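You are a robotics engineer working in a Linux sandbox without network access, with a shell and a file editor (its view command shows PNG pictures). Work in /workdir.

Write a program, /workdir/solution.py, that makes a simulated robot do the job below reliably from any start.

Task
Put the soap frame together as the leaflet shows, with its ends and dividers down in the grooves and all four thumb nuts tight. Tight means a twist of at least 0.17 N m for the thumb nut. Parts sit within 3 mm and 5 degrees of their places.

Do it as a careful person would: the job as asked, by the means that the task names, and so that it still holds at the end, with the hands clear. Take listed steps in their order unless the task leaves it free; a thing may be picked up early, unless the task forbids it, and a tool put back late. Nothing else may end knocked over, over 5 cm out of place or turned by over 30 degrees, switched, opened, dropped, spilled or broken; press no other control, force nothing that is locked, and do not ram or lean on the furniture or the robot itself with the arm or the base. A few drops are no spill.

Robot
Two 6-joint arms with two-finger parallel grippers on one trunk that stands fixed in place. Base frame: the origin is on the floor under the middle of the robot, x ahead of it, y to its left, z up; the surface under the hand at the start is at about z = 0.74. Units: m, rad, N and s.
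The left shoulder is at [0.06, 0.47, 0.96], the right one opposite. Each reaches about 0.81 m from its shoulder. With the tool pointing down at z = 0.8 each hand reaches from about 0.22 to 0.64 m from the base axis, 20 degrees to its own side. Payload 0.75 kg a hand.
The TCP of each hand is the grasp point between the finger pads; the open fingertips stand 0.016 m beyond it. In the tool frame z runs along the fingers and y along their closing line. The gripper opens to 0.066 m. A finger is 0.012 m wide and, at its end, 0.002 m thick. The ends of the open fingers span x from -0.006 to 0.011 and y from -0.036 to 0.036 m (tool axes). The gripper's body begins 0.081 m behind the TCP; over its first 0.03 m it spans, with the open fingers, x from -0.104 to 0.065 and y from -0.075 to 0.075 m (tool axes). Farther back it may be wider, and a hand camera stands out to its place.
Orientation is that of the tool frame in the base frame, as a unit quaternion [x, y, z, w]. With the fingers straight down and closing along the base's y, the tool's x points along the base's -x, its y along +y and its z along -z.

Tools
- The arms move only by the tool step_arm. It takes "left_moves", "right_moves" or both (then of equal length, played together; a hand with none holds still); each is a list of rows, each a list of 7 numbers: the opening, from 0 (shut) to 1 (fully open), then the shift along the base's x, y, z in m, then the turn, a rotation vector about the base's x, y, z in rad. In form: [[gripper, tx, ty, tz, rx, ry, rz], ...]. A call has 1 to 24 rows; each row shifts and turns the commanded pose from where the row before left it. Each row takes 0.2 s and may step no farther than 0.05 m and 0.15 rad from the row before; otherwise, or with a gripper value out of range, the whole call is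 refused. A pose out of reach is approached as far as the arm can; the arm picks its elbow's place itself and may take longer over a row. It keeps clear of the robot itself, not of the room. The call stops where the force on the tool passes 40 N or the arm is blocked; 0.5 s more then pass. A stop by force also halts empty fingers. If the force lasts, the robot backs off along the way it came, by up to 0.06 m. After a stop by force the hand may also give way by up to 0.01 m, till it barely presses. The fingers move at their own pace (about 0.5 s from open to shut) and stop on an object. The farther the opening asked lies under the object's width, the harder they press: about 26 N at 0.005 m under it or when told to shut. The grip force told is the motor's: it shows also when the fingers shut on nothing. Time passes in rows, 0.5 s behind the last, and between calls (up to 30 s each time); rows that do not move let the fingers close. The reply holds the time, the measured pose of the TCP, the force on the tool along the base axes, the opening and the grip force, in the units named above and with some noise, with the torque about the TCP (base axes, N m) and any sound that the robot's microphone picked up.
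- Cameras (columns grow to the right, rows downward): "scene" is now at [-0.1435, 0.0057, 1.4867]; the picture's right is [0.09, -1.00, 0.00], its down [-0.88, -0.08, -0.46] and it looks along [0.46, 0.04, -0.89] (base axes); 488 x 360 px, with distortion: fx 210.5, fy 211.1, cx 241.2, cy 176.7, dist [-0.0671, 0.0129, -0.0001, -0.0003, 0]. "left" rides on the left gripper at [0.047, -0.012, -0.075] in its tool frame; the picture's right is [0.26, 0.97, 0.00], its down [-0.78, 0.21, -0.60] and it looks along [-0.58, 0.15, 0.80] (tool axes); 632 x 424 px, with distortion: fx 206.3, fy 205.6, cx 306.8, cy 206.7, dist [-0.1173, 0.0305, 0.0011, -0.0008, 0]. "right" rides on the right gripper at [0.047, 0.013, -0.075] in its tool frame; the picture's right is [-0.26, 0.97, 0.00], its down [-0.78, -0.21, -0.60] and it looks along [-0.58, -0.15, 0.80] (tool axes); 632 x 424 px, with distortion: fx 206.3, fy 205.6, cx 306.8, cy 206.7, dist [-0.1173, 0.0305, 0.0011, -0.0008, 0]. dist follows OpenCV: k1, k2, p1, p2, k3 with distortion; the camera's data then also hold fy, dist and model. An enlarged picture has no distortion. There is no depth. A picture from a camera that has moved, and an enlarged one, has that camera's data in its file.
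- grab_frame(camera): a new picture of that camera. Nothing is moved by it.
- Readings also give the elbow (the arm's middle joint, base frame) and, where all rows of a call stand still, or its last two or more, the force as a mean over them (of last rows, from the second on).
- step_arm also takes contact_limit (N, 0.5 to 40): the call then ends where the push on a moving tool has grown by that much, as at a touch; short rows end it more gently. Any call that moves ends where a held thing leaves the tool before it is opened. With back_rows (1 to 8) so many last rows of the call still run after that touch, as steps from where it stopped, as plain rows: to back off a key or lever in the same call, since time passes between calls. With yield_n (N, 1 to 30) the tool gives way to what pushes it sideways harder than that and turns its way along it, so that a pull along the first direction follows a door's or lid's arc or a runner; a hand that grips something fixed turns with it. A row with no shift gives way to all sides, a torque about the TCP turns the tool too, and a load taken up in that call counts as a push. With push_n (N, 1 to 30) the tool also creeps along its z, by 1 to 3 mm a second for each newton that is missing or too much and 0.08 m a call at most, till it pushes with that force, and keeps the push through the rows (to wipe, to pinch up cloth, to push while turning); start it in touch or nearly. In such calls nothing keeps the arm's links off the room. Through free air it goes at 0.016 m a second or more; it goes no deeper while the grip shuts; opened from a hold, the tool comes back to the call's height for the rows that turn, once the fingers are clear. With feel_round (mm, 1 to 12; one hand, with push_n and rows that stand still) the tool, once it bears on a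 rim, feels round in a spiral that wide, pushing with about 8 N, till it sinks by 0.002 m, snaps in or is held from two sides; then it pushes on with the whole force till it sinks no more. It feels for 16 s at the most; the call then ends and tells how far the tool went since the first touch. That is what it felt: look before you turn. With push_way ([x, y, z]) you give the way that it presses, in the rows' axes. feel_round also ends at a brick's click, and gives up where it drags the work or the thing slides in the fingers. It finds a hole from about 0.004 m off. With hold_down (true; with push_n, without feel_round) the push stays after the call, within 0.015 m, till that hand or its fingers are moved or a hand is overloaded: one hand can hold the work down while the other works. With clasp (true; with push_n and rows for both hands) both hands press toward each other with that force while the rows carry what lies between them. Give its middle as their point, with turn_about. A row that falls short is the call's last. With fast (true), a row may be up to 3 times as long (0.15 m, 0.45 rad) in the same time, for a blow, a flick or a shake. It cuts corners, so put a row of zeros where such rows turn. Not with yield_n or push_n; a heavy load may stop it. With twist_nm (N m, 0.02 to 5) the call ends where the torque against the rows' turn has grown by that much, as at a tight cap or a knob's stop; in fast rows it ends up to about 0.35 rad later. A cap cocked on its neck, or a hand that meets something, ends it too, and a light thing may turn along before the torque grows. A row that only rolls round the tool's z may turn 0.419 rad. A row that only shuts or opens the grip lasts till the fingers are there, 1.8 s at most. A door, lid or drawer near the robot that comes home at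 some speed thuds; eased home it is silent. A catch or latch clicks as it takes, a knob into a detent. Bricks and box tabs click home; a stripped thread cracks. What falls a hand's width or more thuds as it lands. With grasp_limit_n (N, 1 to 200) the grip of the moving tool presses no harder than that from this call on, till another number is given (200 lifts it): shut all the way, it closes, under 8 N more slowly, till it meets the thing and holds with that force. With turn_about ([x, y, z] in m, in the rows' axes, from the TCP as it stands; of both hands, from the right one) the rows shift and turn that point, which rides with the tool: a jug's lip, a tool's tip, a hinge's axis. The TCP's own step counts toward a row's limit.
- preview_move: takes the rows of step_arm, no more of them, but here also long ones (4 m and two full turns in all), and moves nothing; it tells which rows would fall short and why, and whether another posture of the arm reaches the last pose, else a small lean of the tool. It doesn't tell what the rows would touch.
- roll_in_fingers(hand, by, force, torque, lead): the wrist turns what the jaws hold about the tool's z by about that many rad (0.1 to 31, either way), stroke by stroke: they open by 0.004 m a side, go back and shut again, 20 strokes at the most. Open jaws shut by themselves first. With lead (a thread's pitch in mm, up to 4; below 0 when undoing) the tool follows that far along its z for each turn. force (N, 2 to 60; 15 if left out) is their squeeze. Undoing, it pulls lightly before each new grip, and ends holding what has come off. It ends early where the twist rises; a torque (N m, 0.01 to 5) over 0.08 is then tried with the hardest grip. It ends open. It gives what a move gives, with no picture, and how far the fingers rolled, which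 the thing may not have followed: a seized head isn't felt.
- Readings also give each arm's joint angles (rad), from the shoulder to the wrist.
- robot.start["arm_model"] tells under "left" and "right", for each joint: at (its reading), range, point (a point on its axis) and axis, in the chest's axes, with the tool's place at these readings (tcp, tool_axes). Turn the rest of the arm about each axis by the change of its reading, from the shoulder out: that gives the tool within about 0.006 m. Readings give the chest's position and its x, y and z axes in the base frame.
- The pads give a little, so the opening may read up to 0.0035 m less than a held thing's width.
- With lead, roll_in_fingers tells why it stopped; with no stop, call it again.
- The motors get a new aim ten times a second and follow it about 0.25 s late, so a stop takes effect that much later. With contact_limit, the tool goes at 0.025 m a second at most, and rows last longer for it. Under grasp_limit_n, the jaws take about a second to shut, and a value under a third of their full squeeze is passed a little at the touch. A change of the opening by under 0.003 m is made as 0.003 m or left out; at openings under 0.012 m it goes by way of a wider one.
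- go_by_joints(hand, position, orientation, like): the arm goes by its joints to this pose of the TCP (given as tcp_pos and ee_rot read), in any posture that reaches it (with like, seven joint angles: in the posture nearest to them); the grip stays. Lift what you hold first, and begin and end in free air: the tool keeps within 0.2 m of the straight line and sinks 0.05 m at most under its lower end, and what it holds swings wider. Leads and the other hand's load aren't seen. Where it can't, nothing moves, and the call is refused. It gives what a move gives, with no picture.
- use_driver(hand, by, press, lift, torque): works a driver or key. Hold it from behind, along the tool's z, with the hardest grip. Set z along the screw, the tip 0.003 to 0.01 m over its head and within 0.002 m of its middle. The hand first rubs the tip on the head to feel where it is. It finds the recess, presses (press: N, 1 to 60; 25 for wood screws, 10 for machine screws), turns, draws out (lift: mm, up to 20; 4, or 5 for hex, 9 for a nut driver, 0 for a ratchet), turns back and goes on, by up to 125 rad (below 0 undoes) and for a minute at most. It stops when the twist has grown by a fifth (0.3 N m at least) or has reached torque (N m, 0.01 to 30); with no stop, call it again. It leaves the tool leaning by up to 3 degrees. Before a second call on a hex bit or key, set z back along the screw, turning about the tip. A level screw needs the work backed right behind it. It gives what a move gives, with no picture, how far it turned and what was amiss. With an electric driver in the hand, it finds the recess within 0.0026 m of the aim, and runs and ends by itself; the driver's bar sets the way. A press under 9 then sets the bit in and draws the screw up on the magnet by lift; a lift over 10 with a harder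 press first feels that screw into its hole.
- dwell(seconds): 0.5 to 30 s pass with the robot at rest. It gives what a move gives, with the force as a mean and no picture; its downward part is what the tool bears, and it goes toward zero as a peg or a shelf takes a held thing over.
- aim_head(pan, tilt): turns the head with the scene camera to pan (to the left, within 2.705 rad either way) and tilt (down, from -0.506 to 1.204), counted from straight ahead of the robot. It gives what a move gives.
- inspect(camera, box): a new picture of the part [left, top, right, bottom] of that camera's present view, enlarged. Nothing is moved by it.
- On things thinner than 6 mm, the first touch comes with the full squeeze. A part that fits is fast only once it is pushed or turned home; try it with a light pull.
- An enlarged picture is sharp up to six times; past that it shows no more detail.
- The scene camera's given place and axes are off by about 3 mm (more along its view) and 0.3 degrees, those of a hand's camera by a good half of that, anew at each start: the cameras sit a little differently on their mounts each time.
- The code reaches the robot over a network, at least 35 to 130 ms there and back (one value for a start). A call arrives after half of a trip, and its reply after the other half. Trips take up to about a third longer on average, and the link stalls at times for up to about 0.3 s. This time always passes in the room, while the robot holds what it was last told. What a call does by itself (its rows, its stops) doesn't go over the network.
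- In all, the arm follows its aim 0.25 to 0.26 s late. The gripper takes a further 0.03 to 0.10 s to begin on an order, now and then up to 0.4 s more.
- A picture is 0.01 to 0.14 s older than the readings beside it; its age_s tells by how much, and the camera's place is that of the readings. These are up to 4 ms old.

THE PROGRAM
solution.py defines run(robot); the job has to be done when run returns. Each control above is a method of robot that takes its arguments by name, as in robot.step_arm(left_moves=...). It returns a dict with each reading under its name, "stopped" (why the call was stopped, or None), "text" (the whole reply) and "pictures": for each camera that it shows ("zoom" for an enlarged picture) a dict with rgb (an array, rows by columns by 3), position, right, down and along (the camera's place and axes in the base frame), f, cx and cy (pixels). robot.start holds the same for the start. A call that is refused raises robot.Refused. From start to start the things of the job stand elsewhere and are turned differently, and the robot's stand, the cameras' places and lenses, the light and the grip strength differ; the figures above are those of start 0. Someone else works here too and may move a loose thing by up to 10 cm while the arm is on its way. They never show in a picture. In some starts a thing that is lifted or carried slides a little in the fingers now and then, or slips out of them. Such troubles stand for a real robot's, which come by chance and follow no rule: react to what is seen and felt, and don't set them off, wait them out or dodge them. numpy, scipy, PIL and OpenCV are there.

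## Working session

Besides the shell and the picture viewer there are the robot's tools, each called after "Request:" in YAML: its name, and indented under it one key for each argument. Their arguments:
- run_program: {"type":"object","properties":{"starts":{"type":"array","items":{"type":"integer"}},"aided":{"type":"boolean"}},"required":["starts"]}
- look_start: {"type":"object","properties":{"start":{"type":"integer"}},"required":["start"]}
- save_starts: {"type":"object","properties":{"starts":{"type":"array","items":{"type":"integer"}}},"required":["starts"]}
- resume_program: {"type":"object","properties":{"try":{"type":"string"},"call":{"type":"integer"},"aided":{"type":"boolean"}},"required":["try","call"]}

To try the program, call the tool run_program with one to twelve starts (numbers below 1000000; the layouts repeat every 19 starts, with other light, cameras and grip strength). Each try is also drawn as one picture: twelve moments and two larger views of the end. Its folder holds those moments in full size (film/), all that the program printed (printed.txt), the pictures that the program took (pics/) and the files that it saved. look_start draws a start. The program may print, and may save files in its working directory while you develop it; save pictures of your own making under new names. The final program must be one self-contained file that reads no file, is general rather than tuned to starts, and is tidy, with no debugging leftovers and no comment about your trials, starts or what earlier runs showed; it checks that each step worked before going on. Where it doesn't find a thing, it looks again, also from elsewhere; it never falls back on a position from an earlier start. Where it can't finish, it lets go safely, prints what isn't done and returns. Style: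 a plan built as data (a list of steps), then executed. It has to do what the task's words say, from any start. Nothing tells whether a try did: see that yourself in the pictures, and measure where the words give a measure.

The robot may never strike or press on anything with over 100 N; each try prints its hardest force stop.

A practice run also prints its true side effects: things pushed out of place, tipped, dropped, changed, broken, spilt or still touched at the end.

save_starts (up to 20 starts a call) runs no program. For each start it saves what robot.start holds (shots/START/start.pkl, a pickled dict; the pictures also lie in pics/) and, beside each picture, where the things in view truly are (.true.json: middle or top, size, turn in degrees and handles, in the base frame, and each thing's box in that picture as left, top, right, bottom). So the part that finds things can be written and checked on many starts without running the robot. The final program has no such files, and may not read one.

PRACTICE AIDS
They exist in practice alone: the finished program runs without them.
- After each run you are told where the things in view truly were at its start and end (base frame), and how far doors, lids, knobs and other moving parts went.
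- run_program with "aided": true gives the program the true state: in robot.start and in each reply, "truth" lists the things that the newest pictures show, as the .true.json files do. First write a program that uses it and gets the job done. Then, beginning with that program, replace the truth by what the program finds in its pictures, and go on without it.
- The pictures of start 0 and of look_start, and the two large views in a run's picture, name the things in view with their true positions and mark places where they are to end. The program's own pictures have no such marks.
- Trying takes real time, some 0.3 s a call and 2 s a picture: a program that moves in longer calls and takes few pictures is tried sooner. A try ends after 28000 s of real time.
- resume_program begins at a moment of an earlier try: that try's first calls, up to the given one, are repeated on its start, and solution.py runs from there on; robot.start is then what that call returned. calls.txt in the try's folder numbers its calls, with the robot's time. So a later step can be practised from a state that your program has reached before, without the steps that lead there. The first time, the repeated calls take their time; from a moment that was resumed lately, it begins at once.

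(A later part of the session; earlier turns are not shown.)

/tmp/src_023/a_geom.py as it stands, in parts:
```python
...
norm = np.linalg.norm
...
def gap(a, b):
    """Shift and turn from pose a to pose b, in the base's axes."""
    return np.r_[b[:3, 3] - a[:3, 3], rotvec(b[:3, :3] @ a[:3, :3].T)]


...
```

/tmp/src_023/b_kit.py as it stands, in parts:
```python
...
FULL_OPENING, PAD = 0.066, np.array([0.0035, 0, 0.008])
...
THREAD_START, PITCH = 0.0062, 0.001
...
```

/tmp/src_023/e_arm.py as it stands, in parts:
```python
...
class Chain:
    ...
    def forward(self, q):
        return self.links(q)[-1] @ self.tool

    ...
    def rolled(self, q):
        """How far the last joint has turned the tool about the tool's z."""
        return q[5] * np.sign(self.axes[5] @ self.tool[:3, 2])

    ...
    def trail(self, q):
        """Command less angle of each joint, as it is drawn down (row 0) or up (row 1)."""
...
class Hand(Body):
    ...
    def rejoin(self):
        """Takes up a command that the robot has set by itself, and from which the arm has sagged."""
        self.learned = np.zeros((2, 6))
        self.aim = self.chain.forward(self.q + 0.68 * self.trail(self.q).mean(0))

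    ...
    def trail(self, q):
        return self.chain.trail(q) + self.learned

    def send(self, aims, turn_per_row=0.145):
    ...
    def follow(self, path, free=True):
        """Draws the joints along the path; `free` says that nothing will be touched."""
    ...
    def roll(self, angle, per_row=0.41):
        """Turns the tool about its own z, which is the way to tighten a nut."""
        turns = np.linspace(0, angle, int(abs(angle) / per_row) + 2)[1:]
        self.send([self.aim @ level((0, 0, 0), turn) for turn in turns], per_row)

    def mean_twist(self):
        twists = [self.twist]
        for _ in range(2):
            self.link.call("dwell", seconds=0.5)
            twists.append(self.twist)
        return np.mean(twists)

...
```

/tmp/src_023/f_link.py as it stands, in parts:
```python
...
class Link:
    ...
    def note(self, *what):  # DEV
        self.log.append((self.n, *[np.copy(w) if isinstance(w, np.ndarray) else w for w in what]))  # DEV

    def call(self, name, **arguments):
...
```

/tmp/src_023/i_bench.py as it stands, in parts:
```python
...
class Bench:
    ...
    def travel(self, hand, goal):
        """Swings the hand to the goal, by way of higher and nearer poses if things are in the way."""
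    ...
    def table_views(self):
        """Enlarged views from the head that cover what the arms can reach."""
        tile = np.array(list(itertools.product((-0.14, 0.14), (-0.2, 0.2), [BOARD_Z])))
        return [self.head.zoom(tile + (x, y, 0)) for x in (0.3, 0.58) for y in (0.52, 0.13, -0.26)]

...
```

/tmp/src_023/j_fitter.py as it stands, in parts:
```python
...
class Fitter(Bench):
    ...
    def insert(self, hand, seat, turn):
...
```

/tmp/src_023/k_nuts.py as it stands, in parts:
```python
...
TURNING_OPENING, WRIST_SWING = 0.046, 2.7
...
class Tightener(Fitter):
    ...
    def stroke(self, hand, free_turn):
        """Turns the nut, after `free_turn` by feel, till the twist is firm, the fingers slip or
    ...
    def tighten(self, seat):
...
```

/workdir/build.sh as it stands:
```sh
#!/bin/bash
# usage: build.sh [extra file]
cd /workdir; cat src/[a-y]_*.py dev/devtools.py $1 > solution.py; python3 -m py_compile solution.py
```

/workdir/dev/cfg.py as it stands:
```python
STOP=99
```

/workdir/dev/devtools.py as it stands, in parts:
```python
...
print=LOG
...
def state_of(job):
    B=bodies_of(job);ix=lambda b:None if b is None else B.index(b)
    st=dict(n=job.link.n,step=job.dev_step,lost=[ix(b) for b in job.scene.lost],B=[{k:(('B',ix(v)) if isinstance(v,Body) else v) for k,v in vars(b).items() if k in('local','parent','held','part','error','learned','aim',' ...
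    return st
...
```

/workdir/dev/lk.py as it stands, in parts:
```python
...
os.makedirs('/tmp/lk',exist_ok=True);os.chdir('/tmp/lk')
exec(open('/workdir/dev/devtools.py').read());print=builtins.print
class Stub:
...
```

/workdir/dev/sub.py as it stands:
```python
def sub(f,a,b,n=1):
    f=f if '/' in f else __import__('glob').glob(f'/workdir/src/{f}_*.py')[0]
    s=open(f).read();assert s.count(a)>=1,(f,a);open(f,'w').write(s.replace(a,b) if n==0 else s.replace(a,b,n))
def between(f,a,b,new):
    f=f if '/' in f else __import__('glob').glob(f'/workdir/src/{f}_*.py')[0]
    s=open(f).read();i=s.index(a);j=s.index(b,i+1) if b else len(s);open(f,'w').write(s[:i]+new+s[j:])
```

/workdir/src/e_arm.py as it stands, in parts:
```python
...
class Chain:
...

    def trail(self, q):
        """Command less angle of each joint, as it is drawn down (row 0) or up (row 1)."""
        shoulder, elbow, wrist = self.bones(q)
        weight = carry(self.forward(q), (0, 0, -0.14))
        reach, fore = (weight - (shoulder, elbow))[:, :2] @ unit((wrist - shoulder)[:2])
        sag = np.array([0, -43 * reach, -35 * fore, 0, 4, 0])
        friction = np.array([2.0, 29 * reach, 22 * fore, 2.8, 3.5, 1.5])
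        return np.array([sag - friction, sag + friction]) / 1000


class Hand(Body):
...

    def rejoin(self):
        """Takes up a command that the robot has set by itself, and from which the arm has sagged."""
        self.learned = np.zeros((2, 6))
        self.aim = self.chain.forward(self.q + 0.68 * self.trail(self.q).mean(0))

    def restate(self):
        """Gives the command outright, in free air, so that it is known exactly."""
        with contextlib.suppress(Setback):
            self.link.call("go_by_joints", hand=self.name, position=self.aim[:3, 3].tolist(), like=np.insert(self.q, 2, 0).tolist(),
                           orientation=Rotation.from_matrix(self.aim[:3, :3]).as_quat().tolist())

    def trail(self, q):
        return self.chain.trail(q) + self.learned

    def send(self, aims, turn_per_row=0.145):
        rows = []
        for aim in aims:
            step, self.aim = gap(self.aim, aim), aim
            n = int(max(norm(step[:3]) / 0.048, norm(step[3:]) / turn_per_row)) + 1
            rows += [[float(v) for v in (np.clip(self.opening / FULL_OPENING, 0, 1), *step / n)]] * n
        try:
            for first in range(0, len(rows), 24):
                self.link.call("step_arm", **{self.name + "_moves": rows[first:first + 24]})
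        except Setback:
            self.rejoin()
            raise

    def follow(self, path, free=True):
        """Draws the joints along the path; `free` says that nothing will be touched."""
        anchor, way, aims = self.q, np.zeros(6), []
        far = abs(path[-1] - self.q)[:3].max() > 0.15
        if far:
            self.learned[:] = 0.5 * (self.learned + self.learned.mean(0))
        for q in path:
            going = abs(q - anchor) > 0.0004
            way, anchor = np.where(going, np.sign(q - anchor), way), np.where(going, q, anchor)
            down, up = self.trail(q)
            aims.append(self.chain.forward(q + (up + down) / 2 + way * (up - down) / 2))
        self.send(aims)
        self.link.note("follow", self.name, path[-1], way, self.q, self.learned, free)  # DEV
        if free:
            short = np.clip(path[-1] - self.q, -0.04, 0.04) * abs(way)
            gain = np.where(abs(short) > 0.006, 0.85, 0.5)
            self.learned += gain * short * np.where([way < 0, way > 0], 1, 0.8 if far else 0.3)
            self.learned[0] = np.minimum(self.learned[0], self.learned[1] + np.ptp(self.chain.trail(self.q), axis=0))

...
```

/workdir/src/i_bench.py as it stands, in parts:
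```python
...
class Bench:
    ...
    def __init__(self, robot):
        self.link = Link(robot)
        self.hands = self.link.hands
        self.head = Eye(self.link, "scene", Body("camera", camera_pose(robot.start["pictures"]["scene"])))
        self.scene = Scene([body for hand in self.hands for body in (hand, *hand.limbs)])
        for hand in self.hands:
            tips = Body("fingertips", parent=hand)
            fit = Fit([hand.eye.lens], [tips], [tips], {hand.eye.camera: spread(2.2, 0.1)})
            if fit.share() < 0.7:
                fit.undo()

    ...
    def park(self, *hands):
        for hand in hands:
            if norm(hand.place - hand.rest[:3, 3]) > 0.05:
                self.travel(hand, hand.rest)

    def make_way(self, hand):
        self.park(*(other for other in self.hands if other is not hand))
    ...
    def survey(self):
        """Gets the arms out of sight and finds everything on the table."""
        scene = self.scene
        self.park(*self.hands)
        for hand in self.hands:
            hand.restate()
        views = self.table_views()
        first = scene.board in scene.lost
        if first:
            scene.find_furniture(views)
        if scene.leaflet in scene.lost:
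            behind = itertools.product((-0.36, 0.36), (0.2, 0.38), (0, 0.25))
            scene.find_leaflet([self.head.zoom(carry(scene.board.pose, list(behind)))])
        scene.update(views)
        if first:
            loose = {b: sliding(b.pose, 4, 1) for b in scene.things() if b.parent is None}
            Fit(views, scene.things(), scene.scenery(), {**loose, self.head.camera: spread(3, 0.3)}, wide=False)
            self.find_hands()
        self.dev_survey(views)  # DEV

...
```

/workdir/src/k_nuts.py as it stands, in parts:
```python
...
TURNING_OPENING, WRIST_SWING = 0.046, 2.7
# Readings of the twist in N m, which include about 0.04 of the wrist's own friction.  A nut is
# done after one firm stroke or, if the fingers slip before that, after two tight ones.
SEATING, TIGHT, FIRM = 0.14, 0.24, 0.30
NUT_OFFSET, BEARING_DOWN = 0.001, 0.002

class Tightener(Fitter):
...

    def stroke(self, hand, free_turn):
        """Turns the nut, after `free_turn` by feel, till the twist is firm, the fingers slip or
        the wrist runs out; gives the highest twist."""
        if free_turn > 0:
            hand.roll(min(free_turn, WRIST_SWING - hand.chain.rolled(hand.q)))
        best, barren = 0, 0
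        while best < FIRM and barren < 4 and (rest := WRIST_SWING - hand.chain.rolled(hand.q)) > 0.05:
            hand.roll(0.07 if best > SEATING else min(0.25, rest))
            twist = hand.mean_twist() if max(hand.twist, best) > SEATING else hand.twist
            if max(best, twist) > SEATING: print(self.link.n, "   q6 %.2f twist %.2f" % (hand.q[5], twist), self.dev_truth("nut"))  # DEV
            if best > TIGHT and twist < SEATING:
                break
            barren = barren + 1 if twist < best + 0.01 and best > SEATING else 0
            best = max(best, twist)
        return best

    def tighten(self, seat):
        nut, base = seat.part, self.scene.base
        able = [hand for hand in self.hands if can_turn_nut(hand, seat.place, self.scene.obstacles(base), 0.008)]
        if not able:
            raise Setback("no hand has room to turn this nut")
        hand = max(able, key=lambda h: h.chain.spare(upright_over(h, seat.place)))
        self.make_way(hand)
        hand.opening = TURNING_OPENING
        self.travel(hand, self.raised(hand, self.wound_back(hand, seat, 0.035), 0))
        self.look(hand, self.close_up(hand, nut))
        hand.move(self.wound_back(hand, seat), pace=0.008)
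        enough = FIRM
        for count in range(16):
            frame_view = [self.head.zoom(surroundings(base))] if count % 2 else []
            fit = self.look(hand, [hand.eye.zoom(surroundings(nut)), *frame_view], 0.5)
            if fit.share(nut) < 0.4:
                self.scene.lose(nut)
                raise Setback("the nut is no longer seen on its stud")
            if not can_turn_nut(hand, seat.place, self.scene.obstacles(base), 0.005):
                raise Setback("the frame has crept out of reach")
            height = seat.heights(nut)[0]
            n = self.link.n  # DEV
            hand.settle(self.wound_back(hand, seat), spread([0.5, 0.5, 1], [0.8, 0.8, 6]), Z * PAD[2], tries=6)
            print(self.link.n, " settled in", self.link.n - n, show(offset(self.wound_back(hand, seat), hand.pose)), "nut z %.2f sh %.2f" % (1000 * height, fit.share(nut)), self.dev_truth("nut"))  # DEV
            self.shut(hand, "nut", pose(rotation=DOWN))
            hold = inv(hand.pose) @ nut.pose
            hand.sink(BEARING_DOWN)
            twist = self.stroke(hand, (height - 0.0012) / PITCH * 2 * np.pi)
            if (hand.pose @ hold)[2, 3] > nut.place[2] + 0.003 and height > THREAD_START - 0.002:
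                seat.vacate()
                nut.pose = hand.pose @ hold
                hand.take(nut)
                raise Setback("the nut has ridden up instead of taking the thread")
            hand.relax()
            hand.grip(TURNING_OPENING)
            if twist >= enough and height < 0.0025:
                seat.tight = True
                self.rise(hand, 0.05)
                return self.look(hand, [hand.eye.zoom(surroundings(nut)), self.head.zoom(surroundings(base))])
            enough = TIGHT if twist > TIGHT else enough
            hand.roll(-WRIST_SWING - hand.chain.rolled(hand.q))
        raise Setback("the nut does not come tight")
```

```bash
cd /workdir && cat src/h_routes.py
```

```text
# ---------------------------------------------------------------- choosing grasps and routes

Choice = collections.namedtuple("Choice", "cost action arguments")
NO_WAY = Choice(np.inf, None, ())
DETOUR = 6.0
NUT_GRIP = 0.023

# Turns after which a part still stands the same way, and those that stand it on its head.
ALIKE = {"side": [np.eye(4)], "end": [np.eye(4), HALF_TURN], "divider": [np.eye(4), HALF_TURN],
         "nut": [level((0, 0, 0), yaw * DEG) for yaw in range(0, 360, 15)]}
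UPENDED = pose(Z * WALL, DOWN)


def cheapest(choices):
    return min(choices, key=lambda choice: choice.cost, default=NO_WAY)


@functools.lru_cache(maxsize=None)
def grasps_of(kind):
    """Tool poses in the part's axes: by its faces from above, and by its edges if it lies flat."""
    if kind == "nut":
        return [pose(Z * 0.0115, DOWN @ rot(Y * tilt * DEG)) @ pose(-PAD - Z * 0.002) for tilt in range(-180, 180, 10)]
    places = (0, -0.023, 0.023, -0.07, 0.07) if kind == "side" else (0, -0.01, 0.01, -0.019, 0.019, -0.028, 0.028)
    grasps = [pose((x, 0, WALL - 0.012), DOWN @ rot(Y * tilt * DEG)) @ pose(-PAD)
              for x in places for tilt in (*range(-72, 73, 12), -42, -30, 30, 42) if abs(tilt) < 45 or abs(x) > 0.02 and x * tilt > 0]
    tips = pose((-PAD[0], 0, min(THICK[kind] / 2 - MM, 4 * MM) - FINGERTIP[0] * MM))
    grasps += [pose((x, 0, WALL / 2), rot(X * sign * np.pi / 2) @ rot(Y * tilt * DEG)) @ tips
               for x in (0, -0.023, 0.023) for sign in (-1, 1) for tilt in (0, -20, 20)]
    return grasps + [HALF_TURN @ grasp for grasp in grasps if kind == "side"]


def span(kind, grasp):
    """The part's width between the fingers."""
    return THICK[kind] if abs(grasp[2, 1]) < 0.7 else SHAPES[kind].high[2]


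def opening_for(kind, grasp):
    return min(span(kind, grasp) + 0.022, FULL_OPENING)


def roomy_gripper(opening):
    return gripper_shape(round(opening / MM), 0.006)


def open_gripper(kind, at, grasp):
    """The room that the gripper takes up as it comes for a part at this pose."""
    gripper = Body("gripper", at @ grasp)
    gripper.shape = roomy_gripper(opening_for(kind, grasp))
    return gripper


def stance_cost(hand, tool, opening, obstacles, lift=0.04):
    """How awkward it is for the hand to work at this pose and to rise from it."""
    top = shifted(tool, Z * lift)
    if not (tool[2, 2] < 0.1 and hand.reaches(top, 0.004) and hand.reaches(tool)):
        return np.inf
    gripper, ground = roomy_gripper(opening), [b for b in obstacles if b.kind in GROUND]
    room = clearance(gripper, tool, [b for b in obstacles if b not in ground], 0.02)
    if room < MM or clearance(gripper, tool, ground, MM) < MM / 2:
        return np.inf
    q = hand.joints_at(tool)
    terms = (np.arccos(np.clip(-tool[2, 2], -1, 1)) / 0.55, 0.008 / room, 0.03 / hand.chain.spare(hand.reading_at(tool)),
             0.3 / (np.pi - abs(q[5])), 0.5 / q[4], q[3] / 1.2)
    return sum(term ** 2 for term in terms)


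def upright_over(hand, point):
    """The tool pose that points straight down at the point, with the wrist in the middle of its roll."""
    tool = pose(point, DOWN)
    return pose(point, hand.heading(tool) @ DOWN)


def can_turn_nut(hand, point, obstacles, spare):
    tool = upright_over(hand, point + Z * NUT_GRIP)
    sweep = (tool @ level((0, 0, 0), roll) for roll in np.arange(-3, 3, 0.5))
    return hand.reaches(tool, spare) and all(clearance(roomy_gripper(0.046), at, obstacles, 0.006) > 0.005 for at in sweep)


def free_place(hand, scene, reserved=()):
    """The action that stands what the hand holds on the board, well clear of all else."""
    part, others, options = hand.held, [*scene.obstacles(), *reserved], []
    for point, turn in itertools.product(scene.board_points(0.04), ALIKE["nut"][::3]):
        at = pose(point) @ turn
        room = clearance(part.shape, at, others, 0.08)
        if room > 0.005:
            cost = stance_cost(hand, at @ hand.grasp, opening_for(part.kind, hand.grasp), [scene.board, *others])
            options.append(Choice(cost + (0.06 / room) ** 2 + 4 * norm(point - part.place), "set_down", (hand, at)))
    return cheapest(options)


class Siting:
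    """Chooses where to slide the frame, so that the hands get at its nuts and it is clear of
    the `wanted` bodies."""

    def __init__(self, hands, scene, wanted=()):
        self.hands, self.scene, self.base, self.wanted = hands, scene, scene.base, wanted
        self.around, self.frame = scene.obstacles(scene.base), scene.with_riders(scene.base)

    def serves(self, at, seats, spare):
        moved = at @ inv(self.base.pose)
        return (all(any(can_turn_nut(hand, carry(moved, seat.place), self.around, spare) for hand in self.hands) for seat in seats)
                and all(clearance(b.shape, moved @ b.pose, self.wanted) > spare / 2 for b in self.frame))

    def gripping(self, goal):
        """The best grip on a side by which to draw the frame to the goal."""
        options, sides = [], [b for b in self.frame if b.kind == "side"]
        for hand, side, grasp in itertools.product(self.hands, sides, grasps_of("side")):
            if grasp[2, 2] < -0.8 and not hand.held:
                cost = stance_cost(hand, side.pose @ grasp, 0.04, self.around + [b for b in self.frame if b is not side])
                cost += stance_cost(hand, goal @ side.local @ grasp, 0.04, self.around) + (carry(grasp, PAD)[0] / 0.02) ** 2
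                options.append(Choice(cost, "slide_base", (hand, side, grasp, goal)))
        return cheapest(options)

    def next_action(self, seats, spare):
        """The least slide that serves; if loose nuts bar every such slide, the move of one of them.
        The fingers are too weak to turn the frame on the spot."""
        base, nuts, clearing = self.base, self.scene.loose("nut"), NO_WAY
        for slide in slides(0.2, 0.02, 60, 10) if self.gripping(base.pose).cost < np.inf else ():
            way = [Body("base", nudged(base.pose, slide * share)) for share in (1, 0.75, 0.5, 0.25)]
            corners = carry(inv(self.scene.board.pose) @ way[0].pose, base.shape.corners)
            on_the_spot = norm(slide[:2]) < 0.08 * abs(slide[5])
            if on_the_spot or (abs(corners) > BOARD / 2 + 0.01)[:, :2].any() or not self.serves(way[0].pose, seats, spare):
                continue
            barring = [b for b in self.around
                       if clearance(b.shape, b.pose, way, 0.01) < clearance(b.shape, b.pose, [base], 0.007) - MM]
            if not barring and (choice := self.gripping(way[0].pose)).cost < np.inf:
                return choice
            if barring and clearing is NO_WAY and set(barring) <= set(nuts):
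                clearing = Choice(DETOUR, "move_aside", (barring[0], way))
        return clearing


class Router:
    """Chooses how a part gets to a seat: straight, from hand to hand, or by way of the board."""

    def __init__(self, hands, scene, seat):
        self.hands, self.scene, self.seat, self.kind = hands, scene, seat, seat.kind
        self.obstacles, self.tables = scene.scenery(*scene.robot), {}
        self.fallen = [p for p in scene.loose(self.kind) if (abs(carry(inv(scene.base.pose), p.place)) < BASE / 2)[:2].all()]

    def other(self, hand):
        return self.hands[hand is self.hands[0]]

    def stance(self, hand, at, grasp, lift=0.04, but=()):
        lever = abs(carry(grasp, PAD)[0]) / (0.02 if self.kind == "side" else 0.04)
        obstacles = [b for b in self.obstacles if b not in but]
        return lever ** 2 + stance_cost(hand, at @ grasp, opening_for(self.kind, grasp), obstacles, lift)

    def seating(self, hand, grasp):
        return cheapest(Choice(self.stance(hand, self.seat.pose @ turn, grasp, self.seat.gates[0] + 0.025, self.fallen),
                               "insert", (hand, self.seat, turn)) for turn in ALIKE[self.kind])

    def meeting(self, grasps):
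        """A pose of the part in the air at which both hands can have their grasps on it."""
        left, right = (grasps[hand] for hand in self.hands)
        up, leftward = unit(-left[:3, 2] - right[:3, 2]), unit(right[:3, 2] - left[:3, 2])
        between = pose((left[:3, 3] + right[:3, 3]) / 2, np.c_[np.cross(leftward, up), leftward, up])
        for roll, yaw, height in itertools.product((0, -30, 30, -60, 60, -90), (0, -25, 25), (0.95, 1.03)):
            at = pose((0.36, 0, height), rot(Z * yaw * DEG) @ rot(Y * roll * DEG)) @ inv(between)
            if all(hand.reaches(at @ grasps[hand] @ pose(-Z * back), 0.03) for hand in self.hands for back in (0, 0.07)):
                shapes = [(SHAPES[self.kind], at)] + [(roomy_gripper(opening_for(self.kind, g)), at @ g) for g in (left, right)]
                if all(clearance(*placed, self.obstacles) > 0.025 for placed in shapes):
                    return at
        return None

    def passing(self, hand, grasp, passes):
        """The best way to hand the part over, with room between the two grippers."""
        taker, giver, best = self.other(hand), open_gripper(self.kind, np.eye(4), grasp), NO_WAY
        for (cost, onward), turn in itertools.product(self.table(taker, passes - 1), ALIKE[self.kind]):
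            taking = turn @ onward
            if DETOUR + cost + 0.5 < best.cost and -0.9 < grasp[:3, 2] @ taking[:3, 2] < 0.75:
                room = clearance(roomy_gripper(opening_for(self.kind, taking)), taking, [giver], 0.014)
                cost += DETOUR + (0.014 / room) ** 2 - 1 if room > 0.004 else np.inf
                if cost < best.cost and (at := self.meeting({hand: grasp, taker: taking})) is not None:
                    best = Choice(cost, "hand_over", (hand, taker, taking, at))
        return best

    def spots(self):
        """Free places on the board, near both arms, from which a nut can go straight to the seat."""
        tried, chosen, others = [], [], self.scene.obstacles()
        ways = [(hand, turn, grasp) for hand in self.hands for _, grasp in self.table(hand, 0)[:10] for turn in ALIKE["nut"][::2]]
        for point in sorted(self.scene.board_points(0.015), key=lambda p: max(norm(p - h.chain.shoulder) for h in self.hands)):
            if len(chosen) < 3 and point[0] > 0.28 and all(norm(point - p) > 0.05 for p in tried):
                if clearance(SHAPES["nut"], pose(point), others) > 0.024:
                    tried.append(point)
                    if any(self.stance(hand, pose(point) @ turn, grasp) < 2 * DETOUR for hand, turn, grasp in ways):
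                        chosen.append(point)
        return chosen

    def setting_down(self, hand, grasp):
        """Stands a nut where either hand can take it anew; from a lean it rights itself."""
        options = []
        for rank, spot in enumerate(self.spots):
            for lean, turn in itertools.product((0, -15, 15), ALIKE["nut"][::2]):
                at = pose(spot + Z * COLLAR_R * abs(np.sin(lean * DEG))) @ turn @ pose(rotation=rot(Y * lean * DEG))
                options.append(Choice(2 * DETOUR + 2 * rank + abs(lean) / 2 + self.stance(hand, at, grasp), "set_down", (hand, at)))
        return cheapest(options)

    def onward(self, hand, grasp, passes):
        """The best next action for a hand that holds the part so."""
        best = self.seating(hand, grasp)
        if passes and best.cost > DETOUR:
            by_board = self.kind == "nut" and passes == 1
            best = cheapest([best, self.setting_down(hand, grasp) if by_board else self.passing(hand, grasp, passes)])
        return best

    def table(self, hand, passes):
        """The grasps from which this hand gets the part to the seat, cheapest first."""
        if (hand, passes) not in self.tables:
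            rows = [(self.onward(hand, grasp, passes).cost, grasp) for grasp in grasps_of(self.kind)]
            self.tables[hand, passes] = sorted((row for row in rows if row[0] < np.inf), key=lambda row: row[0])
        return self.tables[hand, passes]

    def picks(self, parts, ignored=()):
        """The ways to pick up one of these parts, easiest first."""
        picks = []
        for part, hand, grasp in itertools.product(parts, self.hands, grasps_of(self.kind)):
            turns = ALIKE[self.kind]
            if self.kind != "nut" and part.pose[2, 2] < 0.7:
                turns = turns + [UPENDED @ turn for turn in turns]
            picks.append(cheapest(Choice(self.stance(hand, part.pose @ turn, grasp, but=(part, *ignored)),
                                         "pick", (hand, part, turn, grasp)) for turn in turns))
        return sorted((pick for pick in picks if pick.cost < np.inf), key=lambda pick: pick.cost)

    def fetching(self, parts, ignored=()):
        """The way to pick up one of these parts that leads on best."""
        best, picks = NO_WAY, self.picks(parts, ignored)
        for passes, (cost, action, (hand, part, turn, grasp)) in itertools.product(range(4), picks):
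            if cost + passes * (DETOUR + 1) < best.cost and (passes < 2 or best is NO_WAY):
                best = cheapest([best, Choice(cost + self.onward(hand, grasp, passes).cost, action, (hand, part, turn, grasp))])
        return best

    def next_action(self):
        """Goes on with a part that is held; else fetches one, first any that has fallen on the frame."""
        for hand in (h for h in self.hands if h.held):
            if hand.held.kind != self.kind:
                return free_place(hand, self.scene)
            choices = (self.onward(hand, hand.grasp, passes) for passes in (1, 2, 3))
            return next((choice for choice in choices if choice.cost < np.inf), NO_WAY)
        best = self.fetching(self.fallen)
        if best is NO_WAY:
            parts, frame = self.scene.loose(self.kind), self.scene.with_riders(self.scene.base)
            best = self.fetching(parts)
            if best.cost > 4 * DETOUR and (unbarred := self.fetching(parts, frame)).cost < best.cost - 2 * DETOUR:
                return Choice(unbarred.cost, "make_room", (self.seat, *unbarred.arguments[1:]))
        return best


class Seat(Body):
    """Where on the base a part belongs.  Its gates are the heights at which the part can catch:
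    the top of the grooves, the tips of the studs, and the shanks under their threads."""

    def __init__(self, kind, x, y, yaw, base):
        height = BASE[2] + WALL * (kind == "nut")
        super().__init__(kind, level((x, y, height), yaw * DEG), base)
        self.gates = [WALL] if kind in GROOVES else [top - height for top in (STUD_TOP, SHANK_TOP) if top > height]
        self.home, self.part, self.tight = self.local, None, False

    @property
    def landing(self):
        """Where the part comes to rest by its own weight."""
        return self.pose @ pose(Z * THREAD_START * (self.kind == "nut"))

    def follow(self, sides):
        """Lays a plate's seat midway between its two grooves, which shift with the sides' play."""
        floors = [np.r_[carry(inv(side.home), self.home[:3, 3])[0], SIDE_THICK / 2 - GROOVE_DEPTH, 0] for side in sides]
        a, b = (carry(inv(self.home) @ side.local, floor) for side, floor in zip(sides, floors))
        self.local = self.home @ level((a + b) * (0.5, 0.5, 0), (b - a)[1] / (b - a)[0])

    def heights(self, part):
        """How high the part's two lower ends stand over the seat."""
        reach = part.shape.high[0] * (self.kind != "nut")
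        return carry(inv(self.pose) @ part.pose, [(-reach, 0, 0), (reach, 0, 0)])[:, 2]

    def nearest_turn(self, part):
        return min(ALIKE[self.kind], key=lambda turn: norm(offset(self.pose @ turn, part.pose)[3:]))

    def lines_up(self, part):
        miss = offset(self.pose @ self.nearest_turn(part), part.pose)
        return norm(miss[:2]) < 0.003 and norm(miss[3:]) < (15 if self.kind == "nut" else 5) * DEG

    def bears(self, part):
        heights, landing = self.heights(part), THREAD_START * (self.kind == "nut")
        return self.lines_up(part) and -0.003 < heights.mean() < landing + 0.002 and heights.max() < landing + 0.003

    def accept(self, part):
        height = np.clip(self.heights(part)[0], 0, THREAD_START) * (self.kind == "nut")
        self.part, part.home = part, self.local @ self.nearest_turn(part)
        part.parent, part.local = self.parent, shifted(part.home, Z * height)

    def vacate(self):
        self.part.attach(None)
        self.part.home, self.part, self.tight = None, None, False
```

```bash
cd /workdir && python3 - <<'E'
exec(open('/workdir/dev/sub.py').read())
between('e','    def rejoin(self):','    def trail(self, q):\n        return self.chain','''    def rejoin(self):
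        """Guesses at a command that the robot has set by itself, and from which the arm has sagged."""
        self.learned, self.guessing = np.zeros((2, 6)), True
        self.aim = self.chain.forward(self.q + 0.68 * self.trail(self.q).mean(0))

    def restate(self):
        """Gives a guessed command outright, in free air, so that it is known exactly."""
        if self.guessing:
            with contextlib.suppress(Setback):
                self.link.call("go_by_joints", hand=self.name, position=self.aim[:3, 3].tolist(),
                               orientation=Rotation.from_matrix(self.aim[:3, :3]).as_quat().tolist(),
                               like=np.insert(self.q, 2, 0).tolist())
                self.learned, self.guessing = np.zeros((2, 6)), False

''')
between('e','    def send(self','    def follow(self','''    def send(self, aims, turn_per_row=0.145):
        """Commands these poses in turn, and tells whether the robot took them as they were."""
        rows = []
        for aim in aims:
            step, self.aim = gap(self.aim, aim), aim
            n = int(max(norm(step[:3]) / 0.048, norm(step[3:]) / turn_per_row)) + 1
            rows += [[float(v) for v in (np.clip(self.opening / FULL_OPENING, 0, 1), *step / n)]] * n
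        calls, obeyed = [{self.name + "_moves": rows[i:i + 24]} for i in range(0, len(rows), 24)], False
        try:
            obeyed = "out of reach" not in "".join(self.link.call("step_arm", **call)["text"] for call in calls)
        finally:
            if not obeyed:
                self.rejoin()
        return obeyed

''')
sub('e','''        anchor, way, aims = self.q, np.zeros(6), []
''','''        path = np.clip(path, *(self.chain.limits + (0.05, -0.05)).T)
        anchor, way, aims = self.q, np.zeros(6), []
''')
sub('e','''        self.send(aims)
        self.link.note("follow", self.name, path[-1], way, self.q, self.learned, free)  # DEV
        if free:
''','''        obeyed = self.send(aims)
        self.link.note("follow", self.name, path[-1], way, self.q, self.learned, free)  # DEV
        if free and obeyed:
''')
sub('i','''                self.travel(hand, hand.rest)
''','''                self.travel(hand, hand.rest)
            hand.restate()
''')
sub('i','''        for hand in self.hands:
            hand.restate()
        views = self.table_views()''','''        views = self.table_views()''')
sub('h','''        self.home, self.part, self.tight = self.local, None, False

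''','''        self.home, self.part, self.twists = self.local, None, []

    @property
    def tight(self):
        """A nut is tight after one firm twist or, if the fingers slip before that, after two lesser ones."""
        return max(self.twists, default=0) > FIRM or sum(twist > TIGHT for twist in self.twists) > 1

''')
sub('h','self.part.home, self.part, self.tight = None, None, False','self.part.home, self.part, self.twists = None, None, []')
sub('h','''NUT_GRIP = 0.023
''','''NUT_GRIP = 0.023
# Readings of the twist on a nut in N m, which include about 0.04 of the wrist's own friction.
BINDING, TIGHT, FIRM = 0.12, 0.23, 0.32
''')
between('k','# Readings of the twist','NUT_OFFSET,','')
between('k','    def stroke(self','    def tighten(','''    def run_down(self, hand, height):
        """Turns the nut, the last of its way by feel, till it binds or the wrist runs out; tells whether it binds."""
        free_turn = (height - 0.0012) / PITCH * 2 * np.pi
        if free_turn > 0:
            hand.roll(min(free_turn, WRIST_SWING - hand.chain.rolled(hand.q)))
        while (rest := WRIST_SWING - hand.chain.rolled(hand.q)) > 0.05:
            hand.roll(min(0.25, rest))
            if hand.twist > BINDING and hand.mean_twist() > BINDING:
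                return True
        return False

    def wring(self, hand, seat):
        """Turns on by small steps till the twist is firm or the fingers have slipped over two ribs
        of the knurl.  Notes the highest twist, and tells whether the nut binds."""
        seat.twists.append(0)
        for _ in range(13):
            if seat.twists[-1] <= FIRM:
                hand.roll(0.07)
                twist = hand.mean_twist()  # DEV
                print(self.link.n, "   q6 %.2f twist %.2f" % (hand.q[5], twist), self.dev_truth("nut"))  # DEV
                seat.twists[-1] = max(seat.twists[-1], twist)
        return seat.twists[-1] > BINDING

''')
sub('k','''        enough = FIRM
        for count in range(16):''','''        binds = False
        for count in range(18):''')
sub('k','''            twist = self.stroke(hand, (height - 0.0012) / PITCH * 2 * np.pi)
''','''            binds = self.wring(hand, seat) if binds and height < 0.0025 else self.run_down(hand, height)
''')
sub('k','''            if twist >= enough and height < 0.0025:
                seat.tight = True
''','''            if seat.tight:
''')
sub('k','''            enough = TIGHT if twist > TIGHT else enough
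''','')
sub('/workdir/dev/devtools.py',"'tight','home'","'twists','guessing','home'")
E
cat dev/t38.py | head -50; grep -n "tight" src/*.py | cut -c1-170
```

```text
import pickle,numpy as np
np.set_printoptions(precision=2,suppress=True,linewidth=200)
O=pickle.load(open('/tmp/a.pkl','rb'))+pickle.load(open('/tmp/b.pkl','rb'))
print([(o[0][-2:],o[1],o[3][4:]) for o in O if o[2]=='X'])
for k in ('loose','held','seat'):
    R=[o for o in O if o[2]==k and 'zoom' in o[3]]
    good=[o for o in R if abs(o[5][3]-o[5][4])<10];bad=[o for o in R if abs(o[5][3]-o[5][4])>=10]
    print(k,len(good),'zoom',np.percentile([o[3]['zoom'][0] for o in good],[0,2,10,50,90]),'all',np.percentile([o[4] for o in good],[0,2,10,50,90]),'n',np.percentile([o[3]['zoom'][1] for o in good],[0,50]),'tilt err',np.percentile([abs(o[5][3]-o[5][4]) for o in good],[50,90,100]))
    print('  bad',*[f"{o[0][-2:]}:{o[1]}:{o[3]['zoom'][0]:.2f}/{o[4]:.2f}/{o[5][3]:.0f}v{o[5][4]:.0f}" for o in bad])
src/e_arm.py:254:        """Turns the tool about its own z, which is the way to tighten a nut."""
src/h_routes.py:263:    def tight(self):
src/h_routes.py:264:        """A nut is tight after one firm twist or, if the fingers slip before that, after two lesser ones."""
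src/k_nuts.py:39:    def tighten(self, seat):
src/k_nuts.py:74:            if seat.tight:
src/k_nuts.py:78:        raise Setback("the nut does not come tight")
src/y_plan.py:18:        due = [seat for seat in self.scene.seats.values() if seat.kind == "nut" and not seat.tight]
src/y_plan.py:73:        if not seat.tight:
src/y_plan.py:76:            self.tighten(seat)
src/y_plan.py:79:        return [f"the {name} is not {'tight' if seat.part else 'in its seat'}" for name, seat in self.scene.seats.items()
src/y_plan.py:80:                if not (seat.tight if seat.kind == "nut" else seat.part)]
src/z_run.py:7:    print("Not done: " + "; ".join(job.undone()) if job.undone() else "The soap frame is together and its nuts are tight.")
```

```bash
cd /workdir && cat src/c_vision.py src/d_find.py
```

```text
# ---------------------------------------------------------------- fitting models to pictures

def camera_pose(picture):
    axes = np.c_[picture["right"], picture["down"], picture["along"]]
    return pose(picture["position"], Rotation.from_matrix(axes).as_matrix())


class View:
    """A picture and the camera (a Body) that took it."""

    def __init__(self, picture, camera):
        self.camera = camera
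        self.rgb = np.asarray(picture["rgb"], np.float32)
        self.size = np.array(self.rgb.shape[1::-1])
        self.focal = np.array([picture["f"], picture.get("fy", picture["f"])])
        self.centre = np.array([picture["cx"], picture["cy"]])
        self.dist = np.array(picture.get("dist", np.zeros(5)), float)

    def project(self, points):
        p = carry(inv(self.camera.pose), points)
        x, y = np.moveaxis(p[..., :2] / np.maximum(p[..., 2:], 1e-4), -1, 0)
        k1, k2, p1, p2, k3 = self.dist
        r2 = x * x + y * y
        gain = 1 + r2 * (k1 + r2 * (k2 + r2 * k3))
        bent = np.stack([x * gain + 2 * p1 * x * y + p2 * (r2 + 2 * x * x),
                         y * gain + 2 * p2 * x * y + p1 * (r2 + 2 * y * y)], -1)
        return bent * self.focal + self.centre

    def rays(self, pixels):
        flat = (np.asarray(pixels, float).reshape(-1, 1, 2) - self.centre) / self.focal
        if self.dist.any():
            stop = (cv2.TERM_CRITERIA_COUNT, 20, 0)
            flat = cv2.undistortPointsIter(flat, np.eye(3), self.dist, None, None, stop)
        return unit(np.c_[flat[:, 0], np.ones(len(flat))]) @ self.camera.pose[:3, :3].T

    def on_plane(self, pixels, z):
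        rays, eye = self.rays(pixels), self.camera.place
        return eye + rays * ((z - eye[2]) / np.minimum(rays[:, 2:], -1e-3))

    def shows(self, pixels, border=3):
        return ((pixels > border) & (pixels < self.size - 1 - border)).all(-1)

    def colours(self, pixels):
        """Colours at an array of rows by columns of pixel positions."""
        return cv2.remap(self.rgb, pixels.astype(np.float32), None, cv2.INTER_LINEAR,
                         borderMode=cv2.BORDER_REPLICATE)


def cast(eye, rays, bodies):
    """Distance to what each ray meets first, and that surface's row in PALETTE."""
    depth, label = np.full(len(rays), 9.0), np.zeros(len(rays), int)
    for body in bodies:
        at = body.pose
        start, ways = carry(inv(at), eye), rays @ at[:3, :3]
        for planes, middle, radius, material in body.shape.solids:
            to = middle - start
            near = np.flatnonzero(to @ to - (ways @ to) ** 2 < radius ** 2)
            if not len(near):
                continue
            slope = ways[near] @ planes[:, :3].T + 1e-12
            t = -(planes[:, :3] @ start + planes[:, 3]) / slope
            entries = np.where(slope < 0, t, -9.0)
            entry = entries.max(1)
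            hit = (entry > 0) & (entry < np.where(slope > 0, t, 9.0).min(1)) & (entry < depth[near])
            upward = planes[entries[hit].argmax(1), :3] @ at[2, :3] > 0.7
            depth[near[hit]] = entry[hit]
            label[near[hit]] = 2 * material + ~upward
    return depth, label


def contrast_filters():
    """For each pair of surfaces, the colour weights that read 1 on a step between them.  The
    robot's outline is only roughly known, so it counts as any grey."""
    filters = np.zeros((len(PALETTE), len(PALETTE), 3))
    for (i, a), (j, b) in itertools.permutations(enumerate(PALETTE), 2):
        scatter = 0.03 * (np.outer(a, a) + np.outer(b, b)) + 400 * np.eye(3)
        scatter += 1e5 * (ROBOT in (i // 2, j // 2))
        weights = np.linalg.solve(scatter, b - a)
        if weights @ (b - a) > 0.7:
            filters[i, j] = weights / (weights @ (b - a))
    return filters


ROBOT, SHINY = MATERIALS.index("robot"), (MATERIALS.index("brass"), MATERIALS.index("hole"))
FILTERS = contrast_filters()


class Edges:
    """The visible edge points of some bodies in one view, and steps in colour near them.

    The points of one edge err together, by as much as their body is `rough`, so each is worth
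    the less the longer and nearer that edge is.
    """

    def __init__(self, view, bodies, scenery, pitch, rough):
        self.view, self.bodies = view, bodies
        eye = view.camera.place
        points, tangents, names = [], [], []
        for i, body in enumerate(bodies):
            at, sparse = body.pose, body.kind in ("board", "rack")
            for p, t in body.shape.samples(carry(inv(at), eye), pitch / view.focal[0] * (1 + sparse)):
                points.append(carry(at, p))
                tangents.append(t @ at[:3, :3].T)
                names.append((i, len(names)))
        self.points = np.vstack(points)
        self.owner, self.edge = np.repeat(names, [len(p) for p in points], axis=0).T
        self.pixels = view.project(self.points)
        along = view.project(self.points + 1e-5 * np.vstack(tangents)) - self.pixels + 1e-12
        self.normals = unit(along)[:, ::-1] * (1, -1)
        self.labels = np.zeros((len(self.points), 2), int)
        self.keep(view.shows(self.pixels))
        if not len(self.points):
            return
        rays = view.rays([self.pixels + k * self.normals for k in (-1.2, 0, 1.2)])
        depth, label = (a.reshape(3, -1) for a in cast(eye, rays, scenery))
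        self.labels = label[::2].T
        hidden = depth < norm(self.points - eye, axis=1) - 1.5 * MM
        self.keep(~hidden[1] & ~(hidden & (label // 2 == ROBOT)).any(0) & FILTERS[label[0], label[2]].any(1))
        self.blur = np.take(rough, self.owner) * view.focal[0] / norm(self.points - eye, axis=1)
        self.worth = 1 / (0.5 + np.bincount(self.edge)[self.edge] / 2 * (0.1 + self.blur ** 2))

    def keep(self, chosen):
        for name in ("points", "owner", "edge", "pixels", "normals", "labels"):
            setattr(self, name, getattr(self, name)[chosen])

    def jacobian(self, frames):
        """How far each point goes across its edge, in pixels, when the frames are nudged."""
        slopes = [self.view.project(self.points + 1e-5 * axis) - self.pixels for axis in (X, Y, Z)]
        pull = np.einsum("anp,np->na", slopes, self.normals) / 1e-5
        blocks = []
        for frame in frames:
            sign = np.array([int(b.rides_on(frame)) for b in self.bodies]) - self.view.camera.rides_on(frame)
            at = frame.pose
            lever = np.cross(self.points - at[:3, 3], pull)
            blocks.append(sign[self.owner, None] * np.c_[pull @ at[:3, :3], lever @ at[:3, :3]])
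        return np.hstack(blocks)

    def search(self, reach, count=4):
        """Offsets and weights of the best few steps within `reach` pixels of each point."""
        half = int(reach.max()) + 3
        steps = np.arange(-half, half + 1)
        line = self.pixels[:, None] + steps[:, None] * self.normals[:, None]
        along = self.normals[:, None, ::-1] * (1, -1)
        profile = sum(self.view.colours(line + k * along) for k in (-1, 0, 1)) / 3
        change = profile[:, 2:] - profile[:, :-2]
        response = np.einsum("nsc,nc->ns", change, FILTERS[tuple(self.labels.T)])
        response = cv2.GaussianBlur(response, (5, 1), 0.8)
        response = np.where(np.isin(self.labels // 2, SHINY).all(1, keepdims=True), abs(response), response)
        before, here, after = response[:, :-2], response[:, 1:-1], response[:, 2:]
        at = steps[2:-2] + 0.5 * (after - before) / np.maximum(2 * here - before - after, 1e-6)
        peak = (here > before) & (here >= after) & (abs(at) <= reach[:, None])
        strength = np.where(peak, np.clip((here - 0.05) / 0.25, 0, 1) + 0.01 * here * (here > 0.05), 0)
        best = np.argsort(-strength, axis=1)[:, :count]
        return np.take_along_axis(at * peak, best, 1), np.take_along_axis(strength, best, 1)


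def best_step(jac, offsets, weights, worth, blur, home, starts, span):
    """The step, in standard deviations, that lays most points on steps in colour."""
    n = jac.shape[1]
    x = span * np.random.default_rng(0).normal(size=(starts, n)) * (np.arange(starts) > 0)[:, None]
    width = span * norm(jac, axis=1)
    for share in ((0.5, 0.35, 0.25, 0.17, 0.11, 0.07, 0.04, 0.02) if starts > 1 else ()) + (0, 0, 0, 0):
        var = (share * width) ** 2 + blur ** 2 + 1.0
        miss = offsets - (x @ jac.T)[:, :, None]
        p = weights * np.exp(-0.5 * miss ** 2 / var[:, None])
        total = p.sum(2)
        trust = worth * total / (total + 0.1) * (blur ** 2 + 1.0) / var
        aim = (p * offsets).sum(2) / (total + 1e-12)
        weighted = trust[:, None, :] * jac.T
        info = weighted @ jac + np.eye(n)
        x = np.linalg.solve(info, weighted @ aim[:, :, None] + home[:, None])[:, :, 0]
    best = np.argmax(np.log(total + 0.1) @ worth - 0.5 * ((x - home) ** 2).sum(1))
    return x[best], info[best]


class Fit:
    """Moves the frames in `loose`, each within its standard deviations, till the edges of
    `bodies` lie on those in the views.  All of `scenery` may hide them."""

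    def __init__(self, views, bodies, scenery, loose, wide=True):
        frames = list(loose)
        scale = np.concatenate([loose[f] for f in frames]) + 1e-9
        self.before = {f: f.local for f in frames}
        self.tally = {body: np.zeros(2) for body in bodies}
        self.doubt = dict(loose)
        self.sets = []  # DEV
        rough = [(0.12 if body in loose or body.parent and body.parent.kind == "pads" else 0.3 if any(map(body.rides_on, loose)) else 0.7) * MM for body in bodies]
        rounds = [(1.0, 16, 12), (0.25, 6, 9)] if wide else [(1.0, 2, 9)]
        for share, starts, pitch in rounds + [(0, 1, 7)]:
            sets = [e for e in (Edges(v, bodies, scenery, pitch, rough) for v in views) if len(e.points)]
            if not sets:
                return
            jacs = [e.jacobian(frames) * scale for e in sets]
            found = [e.search(np.clip(2.5 * share * norm(j, axis=1), 0, 90) + 3) for e, j in zip(sets, jacs)]
            jac, (offsets, weights) = np.vstack(jacs), map(np.vstack, zip(*found))
            home = np.concatenate([offset(f.local, self.before[f] if f.home is None else f.home) for f in frames])
            home = np.where(scale > 1e-8, home / scale, 0)
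            worth, blur, owner = np.hstack([(e.worth, e.blur, e.owner) for e in sets])
            step, info = best_step(jac, offsets, weights, worth, blur, home, starts, share)
            for frame, part in zip(frames, (step * scale).reshape(-1, 6)):
                frame.local = nudged(frame.local, part)
        matched = ((abs(offsets - (jac @ step)[:, None]) < 1.4 + blur[:, None]) & (weights > 0.1)).any(1)
        for i, body in enumerate(bodies):
            self.tally[body] = np.array([matched & (owner == i), owner == i]) @ worth
        self.doubt = dict(zip(frames, (np.sqrt(np.diag(np.linalg.inv(info))) * scale).reshape(-1, 6)))
        self.sets, self.matched, self.last = sets, matched, (jac, offsets, weights, step)  # DEV

    def matches(self, *bodies):
        return sum(self.tally[b][0] for b in bodies or self.tally)

    def count(self, *bodies):
        return sum(self.tally[b][1] for b in bodies or self.tally)

    def share(self, *bodies):
        """The part of these bodies' visible edges that the pictures bear out."""
        return self.matches(*bodies) / max(self.count(*bodies), 1)

    def undo(self):
        for frame, local in self.before.items():
            frame.local = local


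# ---------------------------------------------------------------- searching pictures for parts

# The ways in which each kind of thing can rest, in degrees about its x axis; None is askew.
LAYS = {"board": (0,), "base": (0,), "side": (0, 90, -90, None), "end": (0, 90, None),
        "divider": (0, 90, None), "nut": (0, 47, 90, 180, None)}
rng = np.random.default_rng(0)


class Sighting:
    """A view sorted into tints, beside the tints that the known things would show in it."""

    STRIDE = 2

    def __init__(self, view, known):
        self.view = view
        grid = np.stack(np.meshgrid(*(np.arange(0, n, self.STRIDE) for n in view.size)), -1)
        self.rays, self.size = view.rays(grid), grid.shape[:2]
        self.depth, self.due = np.full(self.size, 9.0), np.full(self.size, ANY)
        self.add(known)
        light = np.log(cv2.GaussianBlur(view.rgb, (3, 3), 0.7)[::self.STRIDE, ::self.STRIDE] + 5)
        chroma = -np.diff(light, axis=2)
        plain = np.isin(self.due, (DARK, LIGHT)) & (norm(chroma, axis=2) < 0.3)
        plain[0, 0] = True
        red, yellow = np.moveaxis(chroma - np.median(chroma[plain], axis=0), 2, 0)
        grey = np.where(light[..., 1] > np.percentile(light[plain, 1], 88) - 0.33, LIGHT, DARK)
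        tests = [yellow > 0.5 + 0.3 * red, (yellow > 0.17) & (red > 0.1), red < -0.25, red > 0.1]
        self.seen = np.select(tests, [BRASS, WOOD, TEAL, ANY], grey)

    def add(self, bodies):
        depth, label = (a.reshape(self.size) for a in cast(self.view.camera.place, self.rays, bodies))
        self.due = np.where(depth < self.depth, TINTS[label // 2], self.due)
        self.depth = np.minimum(depth, self.depth)

    def explained(self, tint):
        return cv2.dilate(np.isin(self.due, (ANY, tint)).astype(np.uint8), np.ones((3, 3))) > 0

    def strays(self, tint):
        """Rays to the pixels of this tint that nothing known explains, and the points behind them."""
        chosen = ((self.seen == tint) & ~self.explained(tint)).ravel()
        return self.rays[chosen], (self.view.camera.place + self.rays * self.depth.reshape(-1, 1))[chosen]

    def evidence(self, points, tint):
        """For each point: 1 if it shows the tint, -1 if it shows bare ground; and if it is in view."""
        pixels = self.view.project(points)
        cells = (np.clip(pixels, 0, self.view.size - self.STRIDE) / self.STRIDE).round().astype(int)
        at = cells[..., 1], cells[..., 0]
        worth = np.where(self.seen == tint, ~self.explained(tint), np.where(np.isin(self.seen, (DARK, LIGHT)), -1.0, -0.3))
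        in_view = self.view.shows(pixels, 0) & (norm(points - self.view.camera.place, axis=-1) < self.depth[at] + 0.015)
        return worth[at] * in_view, in_view


def agreement(sightings, shape, poses):
    """For each pose, the area over which the pictures show the shape's tint, less the rest of it."""
    poses = np.reshape(poses, (-1, 4, 4))
    points = shape.bulk @ poses[:, :3, :3].transpose(0, 2, 1) + poses[:, None, :3, 3]
    worth, in_view = np.sum([s.evidence(points, shape.tint) for s in sightings], axis=0)
    sight = np.einsum("ni,nij->nj", unit(poses[:, :3, 3] - sightings[0].view.camera.place), poses[:, :3, :3])
    faces = 1 / np.ptp(shape.bulk, axis=0)
    return (worth / np.maximum(in_view, 1)).mean(1) * (abs(sight) @ faces) / faces.max()


def guesses(sightings, shape, lay, near, climbers=50):
    """A few unlike poses, best first, in which the shape would explain stray colour that is
    seen before the points for which `near` holds."""
    askew = lay is None
    rays, behind = map(np.vstack, zip(*(s.strays(shape.tint) for s in sightings)))
    seeds = np.flatnonzero(near(behind))
    if not len(seeds):
        return []
    centred = pose(-shape.bulk.mean(0))
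    pool = []
    for seed in rng.choice(seeds, 10 * climbers):
        a, b, c = rng.uniform(-np.pi, np.pi, 3)
        rotation = rot(Z * a) @ (rot(X * b) @ rot(Y * c) if askew else rot(X * lay * DEG))
        bulk = carry(centred, shape.bulk) @ rotation.T
        point = rng.choice(bulk)
        height = point[2] - bulk[:, 2].min() + askew * rng.uniform(0, WALL)
        pool.append(pose(behind[seed] + rays[seed] * height / rays[seed, 2] - point, rotation))
    pool = np.array(pool)
    pool = pool[np.argsort(-agreement(sightings, shape, pool @ centred))[:climbers]]
    for size in 0.5 * 0.75 ** np.arange(11):
        trials = np.repeat(pool, 10, axis=0)
        steps = size * rng.normal(size=(len(trials), 6)) * (1, 1, askew, askew, askew, 1)
        steps[::10] = 0
        trials[:, :3, 3] += steps[:, :3] * shape.radius / 2
        trials[:, :3, :3] = Rotation.from_rotvec(steps[:, 3:]).as_matrix() @ trials[:, :3, :3]
        scores = agreement(sightings, shape, trials @ centred).reshape(-1, 10)
        pool = trials.reshape(-1, 10, 4, 4)[np.arange(len(pool)), scores.argmax(1)]
    chosen = []
    for at in pool[np.argsort(-scores.max(1))][:(scores.max(1) > 0.6 * abs(scores.max())).sum()]:
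        if all(norm(at[:3, 3] - c[:3, 3]) > 0.2 * shape.radius or abs(abs(at) - abs(c)).max() > 0.2 for c in chosen):
            chosen.append(at)
    return [at @ centred for at in chosen[:5]]


def grounded(shape, at, eye, ground, askew=False):
    """The pose slid along the line of sight to the lowest place that has room for the shape: on
    one of the level surfaces, or, if it lies askew, at any height near its own."""
    sight, lowest = at[:3, 3] - eye, carry(at, shape.corners)[:, 2].min()
    levels = np.maximum(lowest + np.arange(-20, 20) * MM, TABLE_Z) if askew else (TABLE_Z, BOARD_Z, BOARD_Z + BASE[2])
    poses = (shifted(at, sight / sight[2] * (z - lowest)) for z in levels)
    return next((there for there in poses if clearance(shape, there, ground) > (-MM if askew else -2.5 * MM)), at)
```

```bash
cd /workdir && ./build.sh dev/cfg.py && ls dev | tr '\n' ' ' && cat dev/t35.py | head -40 && ls runs/023_start47/pics | head -30 | tr '\n' ' ' && head -5 runs/023_start47/detail.txt | cut -c1-500
```

```text
B0.pkl ang.py bm.py cfg.py d.sh devtools.py hv.pkl kin0.py lib.py lk.py ln.py rect0.py rem.py replay_old.py st.py sub.py sum.py t1.py t10.py t11.py t12.py t13.py t14.py t15.py t16.py t17.py t18.py t19.py t2.py t20.py t21.py t22.py t23.py t24.py t25.py t26.py t27.py t28.py t29.py t3.py t30.py t31.py t32.py t33.py t34.py t35.py t36.py t37.py t38.py t39.py t4.py t40.py t41.py t42.py t43.py t44.py t5.py t6.py t7.py t8.py t9.py tr.py tw.py tx.py x1.py x2.py x3.py x4.py x5.py x6.py x7.py x8.py x9.py import sys
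A=sys.argv[1:]
exec(open('/workdir/dev/lk.py').read())
_F=Fit.__init__
def F(self,views,bodies,scenery,loose,wide=True):
    _F(self,views,bodies,scenery,loose,wide)
    if len(loose)==1:
        f=list(loose)[0];print('  ',f.kind,len(views),'%.2f %.0f'%(self.share(),self.matches()),show(offset(self.before[f],f.local)),show(offset(pose(PAD),f.local)) if f.kind=='pads' else show(self.doubt[f]))
Fit.__init__=F
for n in A[1:]:
    job,st,args=open_look(f'/workdir/runs/{A[0]}/look{int(n):04d}.pkl');print(n)
    try: draw(job.look(*args),f'/tmp/lk/{n}.jpg',1)
    except Setback as e: print(e)
000_left.json 000_left.png 000_right.json 000_right.png 000_scene.json 000_scene.png 006_zoom.json 006_zoom.png 007_zoom.json 007_zoom.png 008_zoom.json 008_zoom.png 009_zoom.json 009_zoom.png 010_zoom.json 010_zoom.png 011_zoom.json 011_zoom.png 012_zoom.json 012_zoom.png 016_left.json 016_left.png 019_left.json 019_left.png 030_zoom.json 030_zoom.png 031_zoom.json 031_zoom.png 032_left.json 032_left.png == 0 find_kit call 0 real 0 cpu 1
left error [-1.7  6.7 -1.4  4.   1.6 -0.8] 0.97
right error [-0.7  0.1  1.8  1.3  0.   3.9] 0.96
12 survey lost [] leaflet [753.6   8.4] -97
bo[428.3 111.8 749. ]y-90t0s0.99 ba[399.   66.9 749. ]y-9t0s1.00 si[388.7 348.9 749. ]y-13t0s1.00 si[557.3 445.1 749. ]y11t0s1.00 nu[ 432.7 -262.4  749. ]y14t0s1.00 nu[540.4 -67.4 749. ]y-140t0s0.97 nu[ 556.5 -154.2  749. ]y-155t0s1.00 nu[578.3  23.4 761.4]y-37t90s0.94
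```

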